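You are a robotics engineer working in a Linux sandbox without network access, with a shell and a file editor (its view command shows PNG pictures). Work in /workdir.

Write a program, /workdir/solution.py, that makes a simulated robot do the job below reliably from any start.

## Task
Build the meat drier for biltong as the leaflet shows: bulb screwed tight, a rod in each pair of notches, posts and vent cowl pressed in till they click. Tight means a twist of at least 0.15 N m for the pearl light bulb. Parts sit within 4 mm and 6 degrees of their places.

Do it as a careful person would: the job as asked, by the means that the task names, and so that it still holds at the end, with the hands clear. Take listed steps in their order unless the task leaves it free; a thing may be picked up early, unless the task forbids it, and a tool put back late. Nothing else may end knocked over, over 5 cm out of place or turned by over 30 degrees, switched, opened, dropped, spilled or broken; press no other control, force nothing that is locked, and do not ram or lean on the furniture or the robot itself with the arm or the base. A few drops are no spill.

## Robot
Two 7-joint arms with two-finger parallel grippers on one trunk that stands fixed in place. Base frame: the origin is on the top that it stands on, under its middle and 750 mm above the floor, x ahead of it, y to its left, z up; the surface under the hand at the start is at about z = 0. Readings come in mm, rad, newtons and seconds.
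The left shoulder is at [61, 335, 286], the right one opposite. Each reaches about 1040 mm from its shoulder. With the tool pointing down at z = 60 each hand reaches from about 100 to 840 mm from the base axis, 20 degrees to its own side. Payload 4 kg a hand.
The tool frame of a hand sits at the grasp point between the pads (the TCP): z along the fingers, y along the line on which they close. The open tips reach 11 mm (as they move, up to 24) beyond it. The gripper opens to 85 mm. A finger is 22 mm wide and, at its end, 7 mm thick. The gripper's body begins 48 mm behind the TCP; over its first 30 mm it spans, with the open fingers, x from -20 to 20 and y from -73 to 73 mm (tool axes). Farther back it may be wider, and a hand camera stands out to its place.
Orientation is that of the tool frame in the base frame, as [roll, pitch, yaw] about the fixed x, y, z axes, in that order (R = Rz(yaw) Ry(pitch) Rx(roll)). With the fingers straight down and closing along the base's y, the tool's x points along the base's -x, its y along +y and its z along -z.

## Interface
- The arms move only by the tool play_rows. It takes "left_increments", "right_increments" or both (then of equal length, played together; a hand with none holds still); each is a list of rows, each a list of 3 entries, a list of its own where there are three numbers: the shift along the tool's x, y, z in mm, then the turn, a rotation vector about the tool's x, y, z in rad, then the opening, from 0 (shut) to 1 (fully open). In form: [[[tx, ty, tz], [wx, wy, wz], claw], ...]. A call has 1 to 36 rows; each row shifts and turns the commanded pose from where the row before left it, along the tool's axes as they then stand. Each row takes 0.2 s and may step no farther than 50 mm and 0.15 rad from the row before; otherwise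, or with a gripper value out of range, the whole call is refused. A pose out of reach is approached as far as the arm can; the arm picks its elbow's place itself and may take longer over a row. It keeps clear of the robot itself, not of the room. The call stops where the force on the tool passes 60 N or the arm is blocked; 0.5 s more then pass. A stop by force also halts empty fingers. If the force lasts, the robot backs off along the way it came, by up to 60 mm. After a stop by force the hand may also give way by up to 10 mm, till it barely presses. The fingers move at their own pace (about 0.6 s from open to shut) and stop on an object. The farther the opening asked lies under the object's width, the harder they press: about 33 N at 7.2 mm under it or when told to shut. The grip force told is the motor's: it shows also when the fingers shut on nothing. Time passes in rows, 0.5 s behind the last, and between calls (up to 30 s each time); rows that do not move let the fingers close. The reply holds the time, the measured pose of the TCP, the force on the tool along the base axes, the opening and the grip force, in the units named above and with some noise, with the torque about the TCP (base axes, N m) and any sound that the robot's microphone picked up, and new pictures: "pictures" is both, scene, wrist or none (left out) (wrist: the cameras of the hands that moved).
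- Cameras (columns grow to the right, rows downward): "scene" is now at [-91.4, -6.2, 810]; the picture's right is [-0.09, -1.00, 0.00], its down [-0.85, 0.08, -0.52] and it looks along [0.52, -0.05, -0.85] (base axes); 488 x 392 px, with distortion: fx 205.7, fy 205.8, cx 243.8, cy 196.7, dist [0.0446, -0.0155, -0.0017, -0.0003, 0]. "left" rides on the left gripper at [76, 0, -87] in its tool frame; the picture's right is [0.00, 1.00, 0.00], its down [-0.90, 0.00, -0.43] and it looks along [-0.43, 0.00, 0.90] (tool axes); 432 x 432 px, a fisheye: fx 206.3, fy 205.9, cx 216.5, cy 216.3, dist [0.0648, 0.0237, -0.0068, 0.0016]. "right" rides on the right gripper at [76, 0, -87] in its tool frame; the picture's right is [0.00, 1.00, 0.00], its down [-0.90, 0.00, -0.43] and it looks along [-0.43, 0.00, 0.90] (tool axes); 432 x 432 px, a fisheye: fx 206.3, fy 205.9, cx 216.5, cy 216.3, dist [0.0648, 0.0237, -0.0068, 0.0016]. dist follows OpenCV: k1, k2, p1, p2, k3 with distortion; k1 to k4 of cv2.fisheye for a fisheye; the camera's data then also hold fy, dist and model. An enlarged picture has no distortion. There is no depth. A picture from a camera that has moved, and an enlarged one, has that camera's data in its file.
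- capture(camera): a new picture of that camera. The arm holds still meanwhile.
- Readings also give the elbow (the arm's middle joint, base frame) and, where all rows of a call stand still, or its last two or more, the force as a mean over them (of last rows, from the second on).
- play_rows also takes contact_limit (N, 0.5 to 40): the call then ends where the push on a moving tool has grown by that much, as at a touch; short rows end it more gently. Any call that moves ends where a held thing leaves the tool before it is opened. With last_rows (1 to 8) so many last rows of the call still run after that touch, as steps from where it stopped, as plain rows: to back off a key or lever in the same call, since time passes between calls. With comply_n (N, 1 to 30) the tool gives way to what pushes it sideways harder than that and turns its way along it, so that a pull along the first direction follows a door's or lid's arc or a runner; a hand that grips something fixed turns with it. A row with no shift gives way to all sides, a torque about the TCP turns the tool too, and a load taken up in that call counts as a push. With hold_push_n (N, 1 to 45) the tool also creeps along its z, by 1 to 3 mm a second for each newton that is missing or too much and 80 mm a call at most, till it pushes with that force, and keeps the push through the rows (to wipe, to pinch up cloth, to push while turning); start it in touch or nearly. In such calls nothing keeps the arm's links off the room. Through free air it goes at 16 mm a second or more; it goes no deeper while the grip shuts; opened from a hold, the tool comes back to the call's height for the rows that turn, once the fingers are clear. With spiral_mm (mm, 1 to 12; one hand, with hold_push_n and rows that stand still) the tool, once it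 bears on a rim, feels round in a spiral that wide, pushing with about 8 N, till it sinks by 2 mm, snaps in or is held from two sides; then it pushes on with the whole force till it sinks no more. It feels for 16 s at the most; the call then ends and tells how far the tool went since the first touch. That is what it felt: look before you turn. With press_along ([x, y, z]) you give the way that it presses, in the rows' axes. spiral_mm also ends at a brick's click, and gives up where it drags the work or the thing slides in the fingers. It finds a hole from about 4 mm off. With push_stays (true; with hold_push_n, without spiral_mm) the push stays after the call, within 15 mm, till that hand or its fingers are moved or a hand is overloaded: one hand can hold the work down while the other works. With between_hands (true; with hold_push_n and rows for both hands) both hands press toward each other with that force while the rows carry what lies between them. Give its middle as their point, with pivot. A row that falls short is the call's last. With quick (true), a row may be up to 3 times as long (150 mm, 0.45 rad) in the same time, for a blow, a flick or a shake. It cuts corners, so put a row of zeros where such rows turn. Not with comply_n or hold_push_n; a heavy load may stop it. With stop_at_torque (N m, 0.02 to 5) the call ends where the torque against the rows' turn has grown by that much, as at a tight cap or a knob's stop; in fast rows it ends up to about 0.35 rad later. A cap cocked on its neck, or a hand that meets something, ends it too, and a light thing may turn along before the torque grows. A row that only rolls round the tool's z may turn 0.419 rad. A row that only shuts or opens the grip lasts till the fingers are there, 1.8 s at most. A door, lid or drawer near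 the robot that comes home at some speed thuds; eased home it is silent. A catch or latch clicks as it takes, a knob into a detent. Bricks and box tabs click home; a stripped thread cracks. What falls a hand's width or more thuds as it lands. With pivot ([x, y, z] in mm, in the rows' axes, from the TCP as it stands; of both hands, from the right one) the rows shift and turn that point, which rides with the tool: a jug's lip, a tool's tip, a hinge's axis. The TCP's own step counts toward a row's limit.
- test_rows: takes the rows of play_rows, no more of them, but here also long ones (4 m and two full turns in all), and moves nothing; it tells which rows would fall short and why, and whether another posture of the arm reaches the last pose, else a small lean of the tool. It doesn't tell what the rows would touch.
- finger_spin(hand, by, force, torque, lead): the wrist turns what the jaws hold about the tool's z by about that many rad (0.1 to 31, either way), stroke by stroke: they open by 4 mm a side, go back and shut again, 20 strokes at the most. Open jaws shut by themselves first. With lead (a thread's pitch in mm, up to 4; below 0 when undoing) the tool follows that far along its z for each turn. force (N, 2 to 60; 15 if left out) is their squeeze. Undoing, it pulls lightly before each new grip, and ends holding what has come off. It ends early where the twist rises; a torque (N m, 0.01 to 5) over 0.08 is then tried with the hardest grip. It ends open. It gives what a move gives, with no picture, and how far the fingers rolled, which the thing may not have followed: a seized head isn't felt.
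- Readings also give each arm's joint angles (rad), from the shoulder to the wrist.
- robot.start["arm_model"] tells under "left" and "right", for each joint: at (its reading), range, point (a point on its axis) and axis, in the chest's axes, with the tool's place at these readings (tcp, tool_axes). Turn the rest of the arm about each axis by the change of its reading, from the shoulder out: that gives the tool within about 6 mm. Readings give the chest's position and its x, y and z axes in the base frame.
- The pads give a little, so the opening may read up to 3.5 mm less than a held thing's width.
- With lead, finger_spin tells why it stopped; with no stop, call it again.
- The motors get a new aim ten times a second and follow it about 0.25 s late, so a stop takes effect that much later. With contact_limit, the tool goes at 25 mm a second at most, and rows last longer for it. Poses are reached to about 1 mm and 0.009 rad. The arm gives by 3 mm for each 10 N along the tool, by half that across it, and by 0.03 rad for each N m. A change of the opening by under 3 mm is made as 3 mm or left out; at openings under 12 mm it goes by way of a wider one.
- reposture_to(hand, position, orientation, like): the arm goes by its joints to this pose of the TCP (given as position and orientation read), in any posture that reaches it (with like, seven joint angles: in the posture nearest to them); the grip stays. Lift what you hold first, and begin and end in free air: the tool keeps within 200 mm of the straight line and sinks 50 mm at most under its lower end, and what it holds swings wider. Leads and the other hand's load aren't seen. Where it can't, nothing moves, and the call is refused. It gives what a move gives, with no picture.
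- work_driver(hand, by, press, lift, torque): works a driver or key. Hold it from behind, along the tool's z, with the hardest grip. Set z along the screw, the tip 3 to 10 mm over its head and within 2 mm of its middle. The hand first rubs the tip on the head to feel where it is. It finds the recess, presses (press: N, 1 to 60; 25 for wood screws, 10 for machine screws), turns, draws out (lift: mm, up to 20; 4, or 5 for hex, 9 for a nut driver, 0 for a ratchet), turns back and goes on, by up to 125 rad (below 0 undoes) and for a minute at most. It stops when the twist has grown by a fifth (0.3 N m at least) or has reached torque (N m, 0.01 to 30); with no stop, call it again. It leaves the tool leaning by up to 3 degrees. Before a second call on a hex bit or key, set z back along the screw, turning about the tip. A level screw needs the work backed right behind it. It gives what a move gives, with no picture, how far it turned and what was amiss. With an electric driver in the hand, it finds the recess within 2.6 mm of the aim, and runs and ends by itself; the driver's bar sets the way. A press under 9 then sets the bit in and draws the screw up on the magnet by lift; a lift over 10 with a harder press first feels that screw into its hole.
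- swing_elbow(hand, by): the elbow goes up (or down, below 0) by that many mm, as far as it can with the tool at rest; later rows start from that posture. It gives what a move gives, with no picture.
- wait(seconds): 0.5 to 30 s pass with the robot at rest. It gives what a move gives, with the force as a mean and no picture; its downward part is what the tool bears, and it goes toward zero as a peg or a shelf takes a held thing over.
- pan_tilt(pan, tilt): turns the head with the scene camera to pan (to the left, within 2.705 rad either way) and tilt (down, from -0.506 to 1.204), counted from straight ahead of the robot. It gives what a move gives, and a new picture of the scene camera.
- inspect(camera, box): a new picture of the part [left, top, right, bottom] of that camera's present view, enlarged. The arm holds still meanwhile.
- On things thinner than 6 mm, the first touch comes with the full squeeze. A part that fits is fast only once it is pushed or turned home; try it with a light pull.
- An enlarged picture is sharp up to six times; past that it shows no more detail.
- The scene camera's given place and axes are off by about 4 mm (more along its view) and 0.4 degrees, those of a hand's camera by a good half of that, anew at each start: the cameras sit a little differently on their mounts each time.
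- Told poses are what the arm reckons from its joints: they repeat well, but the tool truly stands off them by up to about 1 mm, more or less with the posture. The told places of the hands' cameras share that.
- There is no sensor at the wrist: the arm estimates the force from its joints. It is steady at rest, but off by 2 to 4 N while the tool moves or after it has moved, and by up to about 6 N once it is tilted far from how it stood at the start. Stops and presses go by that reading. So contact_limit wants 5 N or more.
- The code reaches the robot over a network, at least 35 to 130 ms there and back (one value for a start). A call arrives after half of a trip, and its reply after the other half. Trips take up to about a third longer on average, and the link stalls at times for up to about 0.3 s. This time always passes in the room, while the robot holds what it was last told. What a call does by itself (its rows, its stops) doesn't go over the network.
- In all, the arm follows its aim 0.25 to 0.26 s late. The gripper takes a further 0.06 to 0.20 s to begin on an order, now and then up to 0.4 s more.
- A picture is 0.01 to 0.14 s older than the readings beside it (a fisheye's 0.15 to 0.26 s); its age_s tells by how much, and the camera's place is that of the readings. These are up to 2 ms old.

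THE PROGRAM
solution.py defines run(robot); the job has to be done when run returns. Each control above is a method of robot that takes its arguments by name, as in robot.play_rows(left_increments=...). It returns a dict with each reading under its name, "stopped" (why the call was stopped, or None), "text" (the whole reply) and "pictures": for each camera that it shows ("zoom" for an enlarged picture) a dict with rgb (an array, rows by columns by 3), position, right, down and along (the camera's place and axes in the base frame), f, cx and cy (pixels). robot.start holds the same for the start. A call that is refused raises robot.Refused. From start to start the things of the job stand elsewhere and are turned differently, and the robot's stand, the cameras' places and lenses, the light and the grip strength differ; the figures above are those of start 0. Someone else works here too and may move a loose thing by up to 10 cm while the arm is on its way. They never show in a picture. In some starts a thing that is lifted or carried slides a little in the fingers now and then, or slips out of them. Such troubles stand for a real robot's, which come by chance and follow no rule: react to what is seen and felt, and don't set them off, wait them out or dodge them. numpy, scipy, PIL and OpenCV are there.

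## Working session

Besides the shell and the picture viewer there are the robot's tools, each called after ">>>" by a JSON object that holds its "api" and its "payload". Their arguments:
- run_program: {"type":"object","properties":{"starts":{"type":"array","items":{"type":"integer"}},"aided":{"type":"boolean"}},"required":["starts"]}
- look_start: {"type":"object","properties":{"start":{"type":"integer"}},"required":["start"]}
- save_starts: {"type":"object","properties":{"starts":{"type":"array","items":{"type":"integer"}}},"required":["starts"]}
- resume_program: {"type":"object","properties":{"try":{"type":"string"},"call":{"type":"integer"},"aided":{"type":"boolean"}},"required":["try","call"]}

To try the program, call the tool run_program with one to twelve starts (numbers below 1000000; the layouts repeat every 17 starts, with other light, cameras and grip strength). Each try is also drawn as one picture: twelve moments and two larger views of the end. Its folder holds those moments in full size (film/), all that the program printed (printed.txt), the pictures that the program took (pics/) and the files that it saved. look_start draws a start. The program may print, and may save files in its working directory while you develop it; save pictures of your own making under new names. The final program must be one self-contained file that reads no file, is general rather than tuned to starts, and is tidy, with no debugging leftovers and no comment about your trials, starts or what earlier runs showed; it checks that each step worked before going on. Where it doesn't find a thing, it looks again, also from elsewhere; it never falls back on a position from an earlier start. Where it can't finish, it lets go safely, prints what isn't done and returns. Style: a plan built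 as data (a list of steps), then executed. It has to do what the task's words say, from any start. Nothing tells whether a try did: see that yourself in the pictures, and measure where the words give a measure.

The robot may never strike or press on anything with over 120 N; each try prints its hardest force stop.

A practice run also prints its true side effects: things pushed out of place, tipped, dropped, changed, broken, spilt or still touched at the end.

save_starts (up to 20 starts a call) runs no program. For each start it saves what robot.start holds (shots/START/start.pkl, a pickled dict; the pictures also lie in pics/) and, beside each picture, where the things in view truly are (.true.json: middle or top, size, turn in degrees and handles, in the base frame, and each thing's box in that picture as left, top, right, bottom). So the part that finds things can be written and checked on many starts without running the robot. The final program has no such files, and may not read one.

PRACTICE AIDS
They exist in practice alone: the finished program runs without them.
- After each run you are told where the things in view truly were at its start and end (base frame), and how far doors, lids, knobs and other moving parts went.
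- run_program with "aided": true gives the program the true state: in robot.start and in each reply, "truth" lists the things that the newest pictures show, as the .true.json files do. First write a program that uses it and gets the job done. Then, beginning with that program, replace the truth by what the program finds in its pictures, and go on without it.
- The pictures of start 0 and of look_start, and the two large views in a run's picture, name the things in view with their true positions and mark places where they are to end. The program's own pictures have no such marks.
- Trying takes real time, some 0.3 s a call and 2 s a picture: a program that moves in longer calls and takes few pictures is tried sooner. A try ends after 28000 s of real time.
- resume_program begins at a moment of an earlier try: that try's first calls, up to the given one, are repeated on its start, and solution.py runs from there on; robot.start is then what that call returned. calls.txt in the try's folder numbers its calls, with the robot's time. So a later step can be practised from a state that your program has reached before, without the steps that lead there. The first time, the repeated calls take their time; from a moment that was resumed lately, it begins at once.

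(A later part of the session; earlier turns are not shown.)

>>> {"api": "run_program", "payload": {"starts": [8,34,36,37,38,41,46,48,49,50], "aided": true}}

```text
start 8: the program ran to its end; ended at 1366 s after 602 calls; force stops 0; side effects: none; picture: runs/031_start8/film.png
truly, at the start (base frame, mm): bulb guard middle [615.0, -345.0, 59.0], turned -153.0 degrees; end panel middle [285.0, 19.0, 111.0], turned 135.0 degrees; clear side pane middle [203.0, 101.0, 111.0], turned 135.0 degrees; end panel middle [246.0, 58.0, 111.0], turned 135.0 degrees; clear side pane middle [161.0, 143.0, 111.0], turned 135.0 degrees; hanging rod middle [527.0, -52.0, 28.0], turned 135.0 degrees; hanging rod middle [557.0, -22.0, 28.0], turned 135.0 degrees; hanging rod middle [587.0, 7.0, 28.0], turned 135.0 degrees; drier lid middle [732.0, -272.0, 29.0], turned 135.0 degrees; pearl light bulb middle [563.0, -291.0, 31.0], turned 79.0 degrees; corner post middle [410.0, 156.0, 121.0], turned 135.0 degrees; corner post middle [370.0, 195.0, 121.0], turned 135.0 degrees; corner post middle [331.0, 235.0, 121.0], turned 135.0 degrees; corner post middle [291.0, 274.0, 121.0], turned 135.0 degrees; vent cowl middle [714.0, -435.0, 28.0], turned 123.0 degrees; drier base middle [438.0, -141.0, 40.0], turned 135.0 degrees
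truly, at the end (base frame, mm): bulb guard middle [438.0, -141.0, 87.0], turned -146.0 degrees; end panel middle [375.0, -76.0, 139.0], turned 135.0 degrees; clear side pane middle [395.0, -183.0, 139.0], turned 45.0 degrees; end panel middle [502.0, -204.0, 139.0], turned 135.0 degrees; clear side pane middle [482.0, -98.0, 139.0], turned 45.0 degrees; hanging rod middle [462.0, -117.0, 218.0], turned 135.0 degrees; hanging rod middle [440.0, -140.0, 218.0], turned 135.0 degrees; hanging rod middle [417.0, -162.0, 218.0], turned 135.0 degrees; drier lid middle [439.0, -140.0, 248.0], turned 135.0 degrees; pearl light bulb middle [438.0, -141.0, 83.0], turned -63.0 degrees; corner post middle [545.0, -162.0, 131.0], turned 135.0 degrees; corner post middle [460.0, -247.0, 131.0], turned 135.0 degrees; corner post middle [417.0, -35.0, 131.0], turned 135.0 degrees; corner post middle [332.0, -120.0, 131.0], turned 135.0 degrees; vent cowl middle [439.0, -140.0, 270.0], turned 127.0 degrees; drier base middle [438.0, -141.0, 40.0], turned 135.0 degrees
real 1639s cpu 163s calls 602 pics 268

start 34: the program ran to its end; ended at 1375 s after 594 calls; force stops 0; side effects: none; picture: runs/031_start34/film.png
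truly, at the start (base frame, mm): bulb guard middle [598.0, -371.0, 59.0], turned 135.0 degrees; end panel middle [285.0, 19.0, 111.0], turned 135.0 degrees; clear side pane middle [203.0, 101.0, 111.0], turned 135.0 degrees; end panel middle [246.0, 58.0, 111.0], turned 135.0 degrees; clear side pane middle [161.0, 143.0, 111.0], turned 135.0 degrees; hanging rod middle [527.0, -52.0, 28.0], turned 135.0 degrees; hanging rod middle [557.0, -22.0, 28.0], turned 135.0 degrees; hanging rod middle [587.0, 7.0, 28.0], turned 135.0 degrees; drier lid middle [775.0, -280.0, 29.0], turned 153.0 degrees; pearl light bulb middle [527.0, -314.0, 47.0], turned 135.0 degrees; corner post middle [410.0, 156.0, 121.0], turned 135.0 degrees; corner post middle [370.0, 195.0, 121.0], turned 135.0 degrees; corner post middle [331.0, 235.0, 121.0], turned 135.0 degrees; corner post middle [291.0, 274.0, 121.0], turned 135.0 degrees; vent cowl middle [699.0, -482.0, 28.0], turned 77.0 degrees; meat drier leaflet middle [421.0, -469.0, 133.0], turned 127.0 degrees
truly, at the end (base frame, mm): bulb guard middle [438.0, -142.0, 87.0], turned 137.0 degrees; end panel middle [375.0, -77.0, 139.0], turned 134.0 degrees; clear side pane middle [394.0, -183.0, 139.0], turned -136.0 degrees; end panel middle [501.0, -205.0, 139.0], turned 134.0 degrees; clear side pane middle [480.0, -98.0, 139.0], turned -136.0 degrees; hanging rod middle [461.0, -119.0, 218.0], turned 134.0 degrees; hanging rod middle [439.0, -141.0, 218.0], turned 134.0 degrees; hanging rod middle [416.0, -163.0, 218.0], turned 134.0 degrees; drier lid middle [438.0, -141.0, 248.0], turned 134.0 degrees; pearl light bulb middle [438.0, -141.0, 83.0], turned 139.0 degrees; corner post middle [543.0, -164.0, 131.0], turned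 134.0 degrees; corner post middle [457.0, -248.0, 131.0], turned 135.0 degrees; corner post middle [418.0, -35.0, 131.0], turned 134.0 degrees; corner post middle [332.0, -119.0, 131.0], turned 134.0 degrees; vent cowl middle [438.0, -141.0, 270.0], turned 79.0 degrees; drier base middle [438.0, -141.0, 40.0], turned 134.0 degrees
real 1622s cpu 166s calls 594 pics 265

start 36: the program ran to its end; ended at 1438 s after 608 calls; force stops 0; side effects: none; picture: runs/031_start36/film.png
truly, at the start (base frame, mm): bulb guard middle [598.0, -371.0, 59.0], turned 135.0 degrees; end panel middle [285.0, 19.0, 111.0], turned 135.0 degrees; clear side pane middle [203.0, 101.0, 111.0], turned 135.0 degrees; end panel middle [246.0, 58.0, 111.0], turned 135.0 degrees; clear side pane middle [161.0, 143.0, 111.0], turned 135.0 degrees; hanging rod middle [527.0, -52.0, 28.0], turned 135.0 degrees; hanging rod middle [557.0, -22.0, 28.0], turned 135.0 degrees; hanging rod middle [587.0, 7.0, 28.0], turned 135.0 degrees; drier lid middle [741.0, -201.0, 29.0], turned 122.0 degrees; pearl light bulb middle [541.0, -279.0, 32.0], turned -64.0 degrees; corner post middle [410.0, 156.0, 121.0], turned 135.0 degrees; corner post middle [370.0, 195.0, 121.0], turned 135.0 degrees; corner post middle [331.0, 235.0, 121.0], turned 135.0 degrees; corner post middle [291.0, 274.0, 121.0], turned 135.0 degrees; vent cowl middle [687.0, -403.0, 28.0], turned -109.0 degrees; meat drier leaflet middle [457.0, -479.0, 133.0], turned 132.0 degrees
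truly, at the end (base frame, mm): bulb guard middle [439.0, -142.0, 87.0], turned 130.0 degrees; end panel middle [376.0, -77.0, 139.0], turned 134.0 degrees; clear side pane middle [397.0, -184.0, 139.0], turned -136.0 degrees; end panel middle [502.0, -205.0, 139.0], turned 134.0 degrees; clear side pane middle [482.0, -101.0, 139.0], turned -136.0 degrees; hanging rod middle [462.0, -119.0, 218.0], turned 134.0 degrees; hanging rod middle [440.0, -140.0, 218.0], turned 134.0 degrees; hanging rod middle [417.0, -163.0, 218.0], turned 134.0 degrees; drier lid middle [439.0, -141.0, 248.0], turned 134.0 degrees; pearl light bulb middle [439.0, -142.0, 83.0], turned -45.0 degrees; corner post middle [545.0, -164.0, 131.0], turned 135.0 degrees; corner post middle [459.0, -248.0, 131.0], turned 135.0 degrees; corner post middle [419.0, -35.0, 131.0], turned 134.0 degrees; corner post middle [333.0, -119.0, 131.0], turned 135.0 degrees; vent cowl middle [439.0, -141.0, 270.0], turned -108.0 degrees; drier base middle [439.0, -142.0, 40.0], turned 134.0 degrees
real 1645s cpu 164s calls 608 pics 274

start 37: the program ran to its end; ended at 1486 s after 661 calls; force stops 0; side effects: none; picture: runs/031_start37/film.png
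truly, at the start (base frame, mm): bulb guard middle [659.0, -379.0, 59.0], turned -135.0 degrees; end panel middle [285.0, 19.0, 111.0], turned 135.0 degrees; clear side pane middle [203.0, 101.0, 111.0], turned 135.0 degrees; end panel middle [246.0, 58.0, 111.0], turned 135.0 degrees; clear side pane middle [161.0, 143.0, 111.0], turned 135.0 degrees; hanging rod middle [527.0, -52.0, 28.0], turned 135.0 degrees; hanging rod middle [557.0, -22.0, 28.0], turned 135.0 degrees; hanging rod middle [587.0, 7.0, 28.0], turned 135.0 degrees; drier lid middle [780.0, -245.0, 29.0], turned -57.0 degrees; pearl light bulb middle [305.0, -260.0, 19.0], turned -146.0 degrees; corner post middle [410.0, 156.0, 121.0], turned 135.0 degrees; corner post middle [370.0, 195.0, 121.0], turned 135.0 degrees; corner post middle [331.0, 235.0, 121.0], turned 135.0 degrees; corner post middle [291.0, 274.0, 121.0], turned 135.0 degrees; vent cowl middle [698.0, -464.0, 28.0], turned 55.0 degrees; meat drier leaflet middle [471.0, -463.0, 133.0], turned 135.0 degrees
truly, at the end (base frame, mm): bulb guard middle [439.0, -141.0, 87.0], turned -133.0 degrees; end panel middle [376.0, -77.0, 139.0], turned 135.0 degrees; clear side pane middle [397.0, -183.0, 139.0], turned 45.0 degrees; end panel middle [503.0, -204.0, 139.0], turned 135.0 degrees; clear side pane middle [480.0, -99.0, 139.0], turned 45.0 degrees; hanging rod middle [462.0, -119.0, 218.0], turned 135.0 degrees; hanging rod middle [440.0, -141.0, 218.0], turned 135.0 degrees; hanging rod middle [417.0, -163.0, 218.0], turned 135.0 degrees; drier lid middle [439.0, -141.0, 248.0], turned -45.0 degrees; pearl light bulb middle [439.0, -142.0, 83.0], turned -105.0 degrees; corner post middle [545.0, -163.0, 131.0], turned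 135.0 degrees; corner post middle [460.0, -248.0, 131.0], turned 135.0 degrees; corner post middle [417.0, -35.0, 131.0], turned 135.0 degrees; corner post middle [333.0, -120.0, 131.0], turned 135.0 degrees; vent cowl middle [439.0, -141.0, 270.0], turned 56.0 degrees; drier base middle [439.0, -142.0, 40.0], turned 135.0 degrees
set the guard over the bulb: the guard does not show where it was
real 1750s cpu 175s calls 661 pics 289

start 38: the program ran to its end; ended at 1457 s after 641 calls; force stops 0; side effects: none; picture: runs/031_start38/film.png
truly, at the start (base frame, mm): bulb guard middle [598.0, -371.0, 59.0], turned 135.0 degrees; end panel middle [285.0, 19.0, 111.0], turned 135.0 degrees; clear side pane middle [203.0, 101.0, 111.0], turned 135.0 degrees; end panel middle [246.0, 58.0, 111.0], turned 135.0 degrees; clear side pane middle [161.0, 143.0, 111.0], turned 135.0 degrees; hanging rod middle [527.0, -52.0, 28.0], turned 135.0 degrees; hanging rod middle [557.0, -22.0, 28.0], turned 135.0 degrees; hanging rod middle [587.0, 7.0, 28.0], turned 135.0 degrees; drier lid middle [760.0, -268.0, 29.0], turned 46.0 degrees; pearl light bulb middle [584.0, -267.0, 31.0], turned -110.0 degrees; corner post middle [410.0, 156.0, 121.0], turned 135.0 degrees; corner post middle [370.0, 195.0, 121.0], turned 135.0 degrees; corner post middle [331.0, 235.0, 121.0], turned 135.0 degrees; corner post middle [291.0, 274.0, 121.0], turned 135.0 degrees; vent cowl middle [737.0, -488.0, 22.0], turned -69.0 degrees; meat drier leaflet middle [439.0, -461.0, 133.0], turned 132.0 degrees
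truly, at the end (base frame, mm): bulb guard middle [439.0, -142.0, 87.0], turned 138.0 degrees; end panel middle [376.0, -77.0, 139.0], turned 135.0 degrees; clear side pane middle [398.0, -184.0, 139.0], turned 46.0 degrees; end panel middle [504.0, -203.0, 139.0], turned 136.0 degrees; clear side pane middle [483.0, -99.0, 139.0], turned 46.0 degrees; hanging rod middle [462.0, -117.0, 218.0], turned 135.0 degrees; hanging rod middle [441.0, -140.0, 218.0], turned 135.0 degrees; hanging rod middle [418.0, -162.0, 218.0], turned 135.0 degrees; drier lid middle [441.0, -141.0, 248.0], turned 135.0 degrees; pearl light bulb middle [440.0, -141.0, 83.0], turned -74.0 degrees; corner post middle [546.0, -161.0, 131.0], turned 135.0 degrees; corner post middle [462.0, -247.0, 131.0], turned 135.0 degrees; corner post middle [418.0, -35.0, 131.0], turned 135.0 degrees; corner post middle [333.0, -121.0, 131.0], turned 135.0 degrees; vent cowl middle [441.0, -141.0, 270.0], turned -99.0 degrees; drier base middle [440.0, -141.0, 40.0], turned 135.0 degrees
real 1691s cpu 173s calls 640 pics 284

start 41: the program ran to its end; ended at 1610 s after 731 calls; force stops 0; side effects: none; picture: runs/031_start41/film.png
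truly, at the start (base frame, mm): bulb guard middle [614.0, -359.0, 59.0], turned -66.0 degrees; end panel middle [285.0, 19.0, 111.0], turned 135.0 degrees; clear side pane middle [203.0, 101.0, 111.0], turned 135.0 degrees; end panel middle [246.0, 58.0, 111.0], turned 135.0 degrees; clear side pane middle [161.0, 143.0, 111.0], turned 135.0 degrees; hanging rod middle [527.0, -52.0, 28.0], turned 135.0 degrees; hanging rod middle [557.0, -22.0, 28.0], turned 135.0 degrees; hanging rod middle [587.0, 7.0, 28.0], turned 135.0 degrees; drier lid middle [732.0, -272.0, 29.0], turned 135.0 degrees; pearl light bulb middle [527.0, -314.0, 47.0], turned 135.0 degrees; corner post middle [410.0, 156.0, 121.0], turned 135.0 degrees; corner post middle [370.0, 195.0, 121.0], turned 135.0 degrees; corner post middle [331.0, 235.0, 121.0], turned 135.0 degrees; corner post middle [291.0, 274.0, 121.0], turned 135.0 degrees; vent cowl middle [691.0, -464.0, 28.0], turned -1.0 degrees; meat drier leaflet middle [424.0, -454.0, 133.0], turned 133.0 degrees
truly, at the end (base frame, mm): bulb guard middle [436.0, -141.0, 87.0], turned -68.0 degrees; end panel middle [375.0, -76.0, 139.0], turned 133.0 degrees; clear side pane middle [394.0, -183.0, 139.0], turned -137.0 degrees; end panel middle [498.0, -207.0, 139.0], turned 133.0 degrees; clear side pane middle [480.0, -101.0, 139.0], turned -137.0 degrees; hanging rod middle [461.0, -120.0, 218.0], turned 133.0 degrees; hanging rod middle [438.0, -141.0, 218.0], turned 133.0 degrees; hanging rod middle [414.0, -163.0, 218.0], turned 133.0 degrees; drier lid middle [437.0, -142.0, 248.0], turned 133.0 degrees; pearl light bulb middle [437.0, -142.0, 83.0], turned 145.0 degrees; corner post middle [542.0, -167.0, 131.0], turned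 133.0 degrees; corner post middle [454.0, -249.0, 131.0], turned 133.0 degrees; corner post middle [419.0, -35.0, 131.0], turned 133.0 degrees; corner post middle [331.0, -117.0, 131.0], turned 133.0 degrees; vent cowl middle [437.0, -142.0, 270.0], turned -2.0 degrees; drier base middle [437.0, -142.0, 40.0], turned 133.0 degrees
press in post 1: the post does not go in
real 1846s cpu 187s calls 731 pics 323

start 46: the program ran to its end; ended at 1430 s after 606 calls; force stops 0; side effects: none; picture: runs/031_start46/film.png
truly, at the start (base frame, mm): bulb guard middle [598.0, -371.0, 59.0], turned 135.0 degrees; end panel middle [285.0, 19.0, 111.0], turned 135.0 degrees; clear side pane middle [203.0, 101.0, 111.0], turned 135.0 degrees; end panel middle [246.0, 58.0, 111.0], turned 135.0 degrees; clear side pane middle [161.0, 143.0, 111.0], turned 135.0 degrees; hanging rod middle [527.0, -52.0, 28.0], turned 135.0 degrees; hanging rod middle [557.0, -22.0, 28.0], turned 135.0 degrees; hanging rod middle [587.0, 7.0, 28.0], turned 135.0 degrees; drier lid middle [708.0, -261.0, 29.0], turned -59.0 degrees; pearl light bulb middle [298.0, -224.0, 19.0], turned 126.0 degrees; corner post middle [410.0, 156.0, 121.0], turned 135.0 degrees; corner post middle [370.0, 195.0, 121.0], turned 135.0 degrees; corner post middle [331.0, 235.0, 121.0], turned 135.0 degrees; corner post middle [291.0, 274.0, 121.0], turned 135.0 degrees; vent cowl middle [668.0, -442.0, 28.0], turned 135.0 degrees; meat drier leaflet middle [469.0, -476.0, 133.0], turned 137.0 degrees
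truly, at the end (base frame, mm): bulb guard middle [438.0, -140.0, 87.0], turned 129.0 degrees; end panel middle [377.0, -74.0, 139.0], turned 134.0 degrees; clear side pane middle [395.0, -180.0, 139.0], turned -136.0 degrees; end panel middle [501.0, -204.0, 139.0], turned 134.0 degrees; clear side pane middle [481.0, -98.0, 139.0], turned -136.0 degrees; hanging rod middle [462.0, -117.0, 218.0], turned 134.0 degrees; hanging rod middle [440.0, -138.0, 218.0], turned 134.0 degrees; hanging rod middle [416.0, -160.0, 218.0], turned 134.0 degrees; drier lid middle [437.0, -139.0, 248.0], turned -46.0 degrees; pearl light bulb middle [438.0, -140.0, 83.0], turned -89.0 degrees; corner post middle [544.0, -163.0, 131.0], turned 134.0 degrees; corner post middle [457.0, -246.0, 131.0], turned 134.0 degrees; corner post middle [420.0, -33.0, 131.0], turned 134.0 degrees; corner post middle [333.0, -116.0, 131.0], turned 134.0 degrees; vent cowl middle [437.0, -139.0, 270.0], turned 133.0 degrees; drier base middle [438.0, -140.0, 40.0], turned 134.0 degrees
real 1671s cpu 168s calls 606 pics 266

start 48: the program ran to its end; ended at 1582 s after 671 calls; force stops 0; side effects: none; picture: runs/031_start48/film.png
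truly, at the start (base frame, mm): bulb guard middle [617.0, -364.0, 59.0], turned -180.0 degrees; end panel middle [285.0, 19.0, 111.0], turned 135.0 degrees; clear side pane middle [203.0, 101.0, 111.0], turned 135.0 degrees; end panel middle [246.0, 58.0, 111.0], turned 135.0 degrees; clear side pane middle [161.0, 143.0, 111.0], turned 135.0 degrees; hanging rod middle [527.0, -52.0, 28.0], turned 135.0 degrees; hanging rod middle [557.0, -22.0, 28.0], turned 135.0 degrees; hanging rod middle [587.0, 7.0, 28.0], turned 135.0 degrees; drier lid middle [787.0, -261.0, 29.0], turned -139.0 degrees; pearl light bulb middle [568.0, -251.0, 31.0], turned 37.0 degrees; corner post middle [410.0, 156.0, 121.0], turned 135.0 degrees; corner post middle [370.0, 195.0, 121.0], turned 135.0 degrees; corner post middle [331.0, 235.0, 121.0], turned 135.0 degrees; corner post middle [291.0, 274.0, 121.0], turned 135.0 degrees; vent cowl middle [714.0, -476.0, 28.0], turned 114.0 degrees; meat drier leaflet middle [425.0, -458.0, 133.0], turned 138.0 degrees
truly, at the end (base frame, mm): bulb guard middle [439.0, -140.0, 87.0], turned -178.0 degrees; end panel middle [377.0, -76.0, 139.0], turned 135.0 degrees; clear side pane middle [397.0, -182.0, 139.0], turned -135.0 degrees; end panel middle [503.0, -203.0, 139.0], turned 135.0 degrees; clear side pane middle [482.0, -98.0, 139.0], turned -135.0 degrees; hanging rod middle [463.0, -117.0, 218.0], turned 135.0 degrees; hanging rod middle [440.0, -138.0, 218.0], turned 135.0 degrees; hanging rod middle [418.0, -162.0, 218.0], turned 135.0 degrees; drier lid middle [439.0, -140.0, 248.0], turned 135.0 degrees; pearl light bulb middle [440.0, -140.0, 83.0], turned -118.0 degrees; corner post middle [546.0, -162.0, 131.0],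 turned 135.0 degrees; corner post middle [460.0, -246.0, 131.0], turned 135.0 degrees; corner post middle [419.0, -34.0, 131.0], turned 135.0 degrees; corner post middle [334.0, -118.0, 131.0], turned 134.0 degrees; vent cowl middle [439.0, -140.0, 270.0], turned 112.0 degrees; drier base middle [440.0, -140.0, 40.0], turned 135.0 degrees
screw in the bulb: the bulb does not show where it was
slide in end panel 2: the end panel has slid in the fingers
press in the vent cowl: the cowl slipped out of the fingers
real 1760s cpu 177s calls 671 pics 294

start 49: the program ran to its end; ended at 1523 s after 635 calls; force stops 0; side effects: none; picture: runs/031_start49/film.png
truly, at the start (base frame, mm): bulb guard middle [587.0, -359.0, 59.0], turned 55.0 degrees; end panel middle [285.0, 19.0, 111.0], turned 135.0 degrees; clear side pane middle [203.0, 101.0, 111.0], turned 135.0 degrees; end panel middle [246.0, 58.0, 111.0], turned 135.0 degrees; clear side pane middle [161.0, 143.0, 111.0], turned 135.0 degrees; hanging rod middle [527.0, -52.0, 28.0], turned 135.0 degrees; hanging rod middle [557.0, -22.0, 28.0], turned 135.0 degrees; hanging rod middle [587.0, 7.0, 28.0], turned 135.0 degrees; drier lid middle [757.0, -226.0, 29.0], turned -36.0 degrees; pearl light bulb middle [654.0, -438.0, 31.0], turned -154.0 degrees; corner post middle [410.0, 156.0, 121.0], turned 135.0 degrees; corner post middle [370.0, 195.0, 121.0], turned 135.0 degrees; corner post middle [331.0, 235.0, 121.0], turned 135.0 degrees; corner post middle [291.0, 274.0, 121.0], turned 135.0 degrees; vent cowl middle [752.0, -473.0, 22.0], turned 139.0 degrees; meat drier leaflet middle [418.0, -460.0, 133.0], turned 131.0 degrees
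truly, at the end (base frame, mm): bulb guard middle [439.0, -140.0, 87.0], turned 56.0 degrees; end panel middle [375.0, -77.0, 139.0], turned 135.0 degrees; clear side pane middle [396.0, -182.0, 139.0], turned -135.0 degrees; end panel middle [502.0, -204.0, 139.0], turned 135.0 degrees; clear side pane middle [481.0, -97.0, 139.0], turned -135.0 degrees; hanging rod middle [463.0, -119.0, 218.0], turned 135.0 degrees; hanging rod middle [439.0, -140.0, 218.0], turned 135.0 degrees; hanging rod middle [416.0, -163.0, 218.0], turned 135.0 degrees; drier lid middle [439.0, -140.0, 248.0], turned -45.0 degrees; pearl light bulb middle [439.0, -141.0, 83.0], turned -103.0 degrees; corner post middle [545.0, -162.0, 131.0], turned 135.0 degrees; corner post middle [460.0, -247.0, 131.0], turned 135.0 degrees; corner post middle [418.0, -35.0, 131.0], turned 135.0 degrees; corner post middle [333.0, -119.0, 131.0], turned 135.0 degrees; vent cowl middle [439.0, -140.0, 270.0], turned 129.0 degrees; drier base middle [439.0, -141.0, 40.0], turned 135.0 degrees
real 1719s cpu 167s calls 635 pics 281

start 50: the program did not end by itself; ended at 60 s after 35 calls; force stops 0; side effects: none; picture: runs/031_start50/film.png
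truly, at the start (base frame, mm): bulb guard middle [634.0, -363.0, 59.0], turned 68.0 degrees; end panel middle [285.0, 19.0, 111.0], turned 135.0 degrees; clear side pane middle [203.0, 101.0, 111.0], turned 135.0 degrees; end panel middle [246.0, 58.0, 111.0], turned 135.0 degrees; clear side pane middle [161.0, 143.0, 111.0], turned 135.0 degrees; hanging rod middle [527.0, -52.0, 28.0], turned 135.0 degrees; hanging rod middle [557.0, -23.0, 28.0], turned 135.0 degrees; hanging rod middle [587.0, 7.0, 28.0], turned 135.0 degrees; drier lid middle [732.0, -272.0, 29.0], turned 135.0 degrees; pearl light bulb middle [529.0, -257.0, 31.0], turned 97.0 degrees; corner post middle [410.0, 156.0, 121.0], turned 135.0 degrees; corner post middle [371.0, 195.0, 121.0], turned 135.0 degrees; corner post middle [331.0, 235.0, 121.0], turned 135.0 degrees; corner post middle [291.0, 274.0, 121.0], turned 135.0 degrees; vent cowl middle [694.0, -467.0, 28.0], turned 151.0 degrees; drier board middle [484.0, -95.0, 18.0], turned 135.0 degrees
truly, at the end (base frame, mm): bulb guard middle [634.0, -363.0, 59.0], turned 68.0 degrees; end panel middle [285.0, 19.0, 111.0], turned 135.0 degrees; clear side pane middle [203.0, 101.0, 111.0], turned 135.0 degrees; end panel middle [246.0, 58.0, 111.0], turned 135.0 degrees; clear side pane middle [161.0, 143.0, 111.0], turned 135.0 degrees; hanging rod middle [527.0, -52.0, 28.0], turned 135.0 degrees; hanging rod middle [557.0, -23.0, 28.0], turned 135.0 degrees; hanging rod middle [587.0, 7.0, 28.0], turned 135.0 degrees; drier lid middle [732.0, -272.0, 29.0], turned 135.0 degrees; pearl light bulb middle [529.0, -257.0, 31.0], turned 97.0 degrees; corner post middle [410.0, 156.0, 121.0], turned 135.0 degrees; corner post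 middle [371.0, 195.0, 121.0], turned 135.0 degrees; corner post middle [331.0, 235.0, 121.0], turned 135.0 degrees; corner post middle [291.0, 274.0, 121.0], turned 135.0 degrees; vent cowl middle [694.0, -467.0, 28.0], turned 151.0 degrees; meat drier leaflet middle [467.0, -480.0, 133.0], turned 136.0 degrees
```

```bash
cd /workdir; ls runs | tail -15; ls runs/031_start50; tail -20 runs/031_start50/printed.txt; echo ---; tail -20 runs/031_start50/log.txt; free -m; nproc
```

```text
030_start11
030_start3
030_start6
030_start8
030_start9
031_start34
031_start36
031_start37
031_start38
031_start41
031_start46
031_start48
031_start49
031_start50
031_start8
calls.txt
film
film.png
fits.pkl
k001.pkl
k002.pkl
k003.pkl
k004.pkl
k005.pkl
k006.pkl
k007.pkl
k008.pkl
k009.pkl
k010.pkl
k011.pkl
k012.pkl
k013.pkl
k014.pkl
k015.pkl
k016.pkl
k017.pkl
k018.pkl
k019.pkl
k020.pkl
k021.pkl
log.txt
pics
printed.txt
solution.py
---
  35   59.9  < fit #31 POST q0.56 [ 341.2 -127.4   12. ] z[0.0, 0.01, 1.0] h0.2 ERR[-0.8 -1.5  0. ] tilt0 (0s)
  35   59.9  < fit #32 POST q0.61 [ 398.1 -127.2   12. ] z[-0.0, 0.01, 1.0] h-0.4 ERR[-0.1 -2.  -0. ] tilt0 (0s)
  35   59.9  < fit #33 END_PANEL q0.65 [223.5  60.7  12. ] z[-0.02, -0.0, 1.0] h-270.0 ERR[-0.6 -0.   0. ] tilt2 (0s)
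  35   59.9  < fit #34 END_PANEL q0.70 [278.9  60.5  12. ] z[-0.03, -0.0, 1.0] h-270.1 ERR[-0.7 -0.3  0. ] tilt2 (0s)
  35   59.9  < fit #35 PANE q0.74 [338.9  60.1  12. ] z[-0.03, 0.0, 1.0] h-270.0 ERR[-1.4 -0.1 -0. ] tilt2 (0s)
  35   59.9  < fit #36 PANE q0.70 [399.   60.3  12. ] z[-0.01, -0.01, 1.0] h-269.9 ERR[ 0.8 -1.   0. ] tilt2 (0s)
  35   59.9  < fit #37 ROD q0.72 [ -1.1 -60.5  28. ] z[1.0, 0.0, 0.01] h-12.7 ERR[-1.5 -0.2 -0. ] tilt15 (0s)
  35   59.9  < fit #38 ROD q0.69 [  -1.1 -102.6   28. ] z[1.0, 0.0, 0.01] h22.2 ERR[-0.8 -0.6 -0. ] tilt15 (0s)
  35   59.9  < fit #39 ROD q0.71 [  -1.1 -144.6   28. ] z[1.0, 0.0, 0.01] h16.5 ERR[-0.8 -0.2  0. ] tilt15 (0s)
  35   59.9  < fit #40 POST q-0.01 [-231.6  124.7   12. ] z[-0.02, -0.01, 1.0] h-180.0 ERR[-464.1  248.6   -0. ] tilt0 (0s)
  35   59.9  < fit #41 POST q0.05 [-289.5  126.2   12. ] z[0.01, -0.01, 1.0] h-180.0 ERR[-518.2  249.3   -0. ] tilt0 (0s)
  35   59.9  < fit #42 POST q0.08 [-342.3  125.7   12. ] z[0.01, 0.01, 1.0] h-179.9 ERR[-571.6  251.7   -0. ] tilt0 (0s)
  35   59.9  < fit #43 POST q0.13 [-396.2  136.3   12. ] z[-0.0, -0.03, 1.0] h-180.3 ERR[-626.8  257.8   -0. ] tilt0 (0s)
  35   59.9  < fit #44 END_PANEL q-0.05 [-225.7  -60.2   12. ] z[0.0, -0.0, 1.0] h-89.8 ERR[-447.4 -121.3   -0. ] tilt2 (0s)
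  35   59.9  < fit #45 END_PANEL q0.01 [-276.2  -60.3   12. ] z[0.01, -0.01, 1.0] h-89.7 ERR[-497.1 -121.7    0. ] tilt2 (0s)
  35   59.9  < fit #46 PANE q0.17 [-341.   -62.2   12.1] z[-0.05, 0.02, 1.0] h-88.9 ERR[-683.7 -121.    -0. ] tilt2 (0s)
  35   59.9  < fit #47 PANE q0.23 [-402.3  -55.6   12. ] z[0.01, -0.02, 1.0] h-90.6 ERR[-738.9 -118.     0. ] tilt2 (0s)
  35   59.9  < fit #48 ROD q0.00 [-0.3 61.1 28. ] z[-1.0, 0.0, 0.0] h-180.1 ERR[ -0.7 121.3   0. ] tilt15 (0s)
  35   59.9  < fit #49 ROD q0.00 [ -0.2 103.1  28. ] z[-1.0, 0.0, 0.0] h-180.1 ERR[ -0.7 163.3   0. ] tilt15 (0s)
  35   59.9  < fit #50 ROD q0.71 [  1.2 147.4  28. ] z[-1.0, -0.0, 0.0] h-264.5 ERR[  0.8 207.7  -0. ] tilt15 (0s)
               total        used        free      shared  buff/cache   available
Mem:            3984         371        3211          13         645        3613
Swap:              0           0           0
2
```

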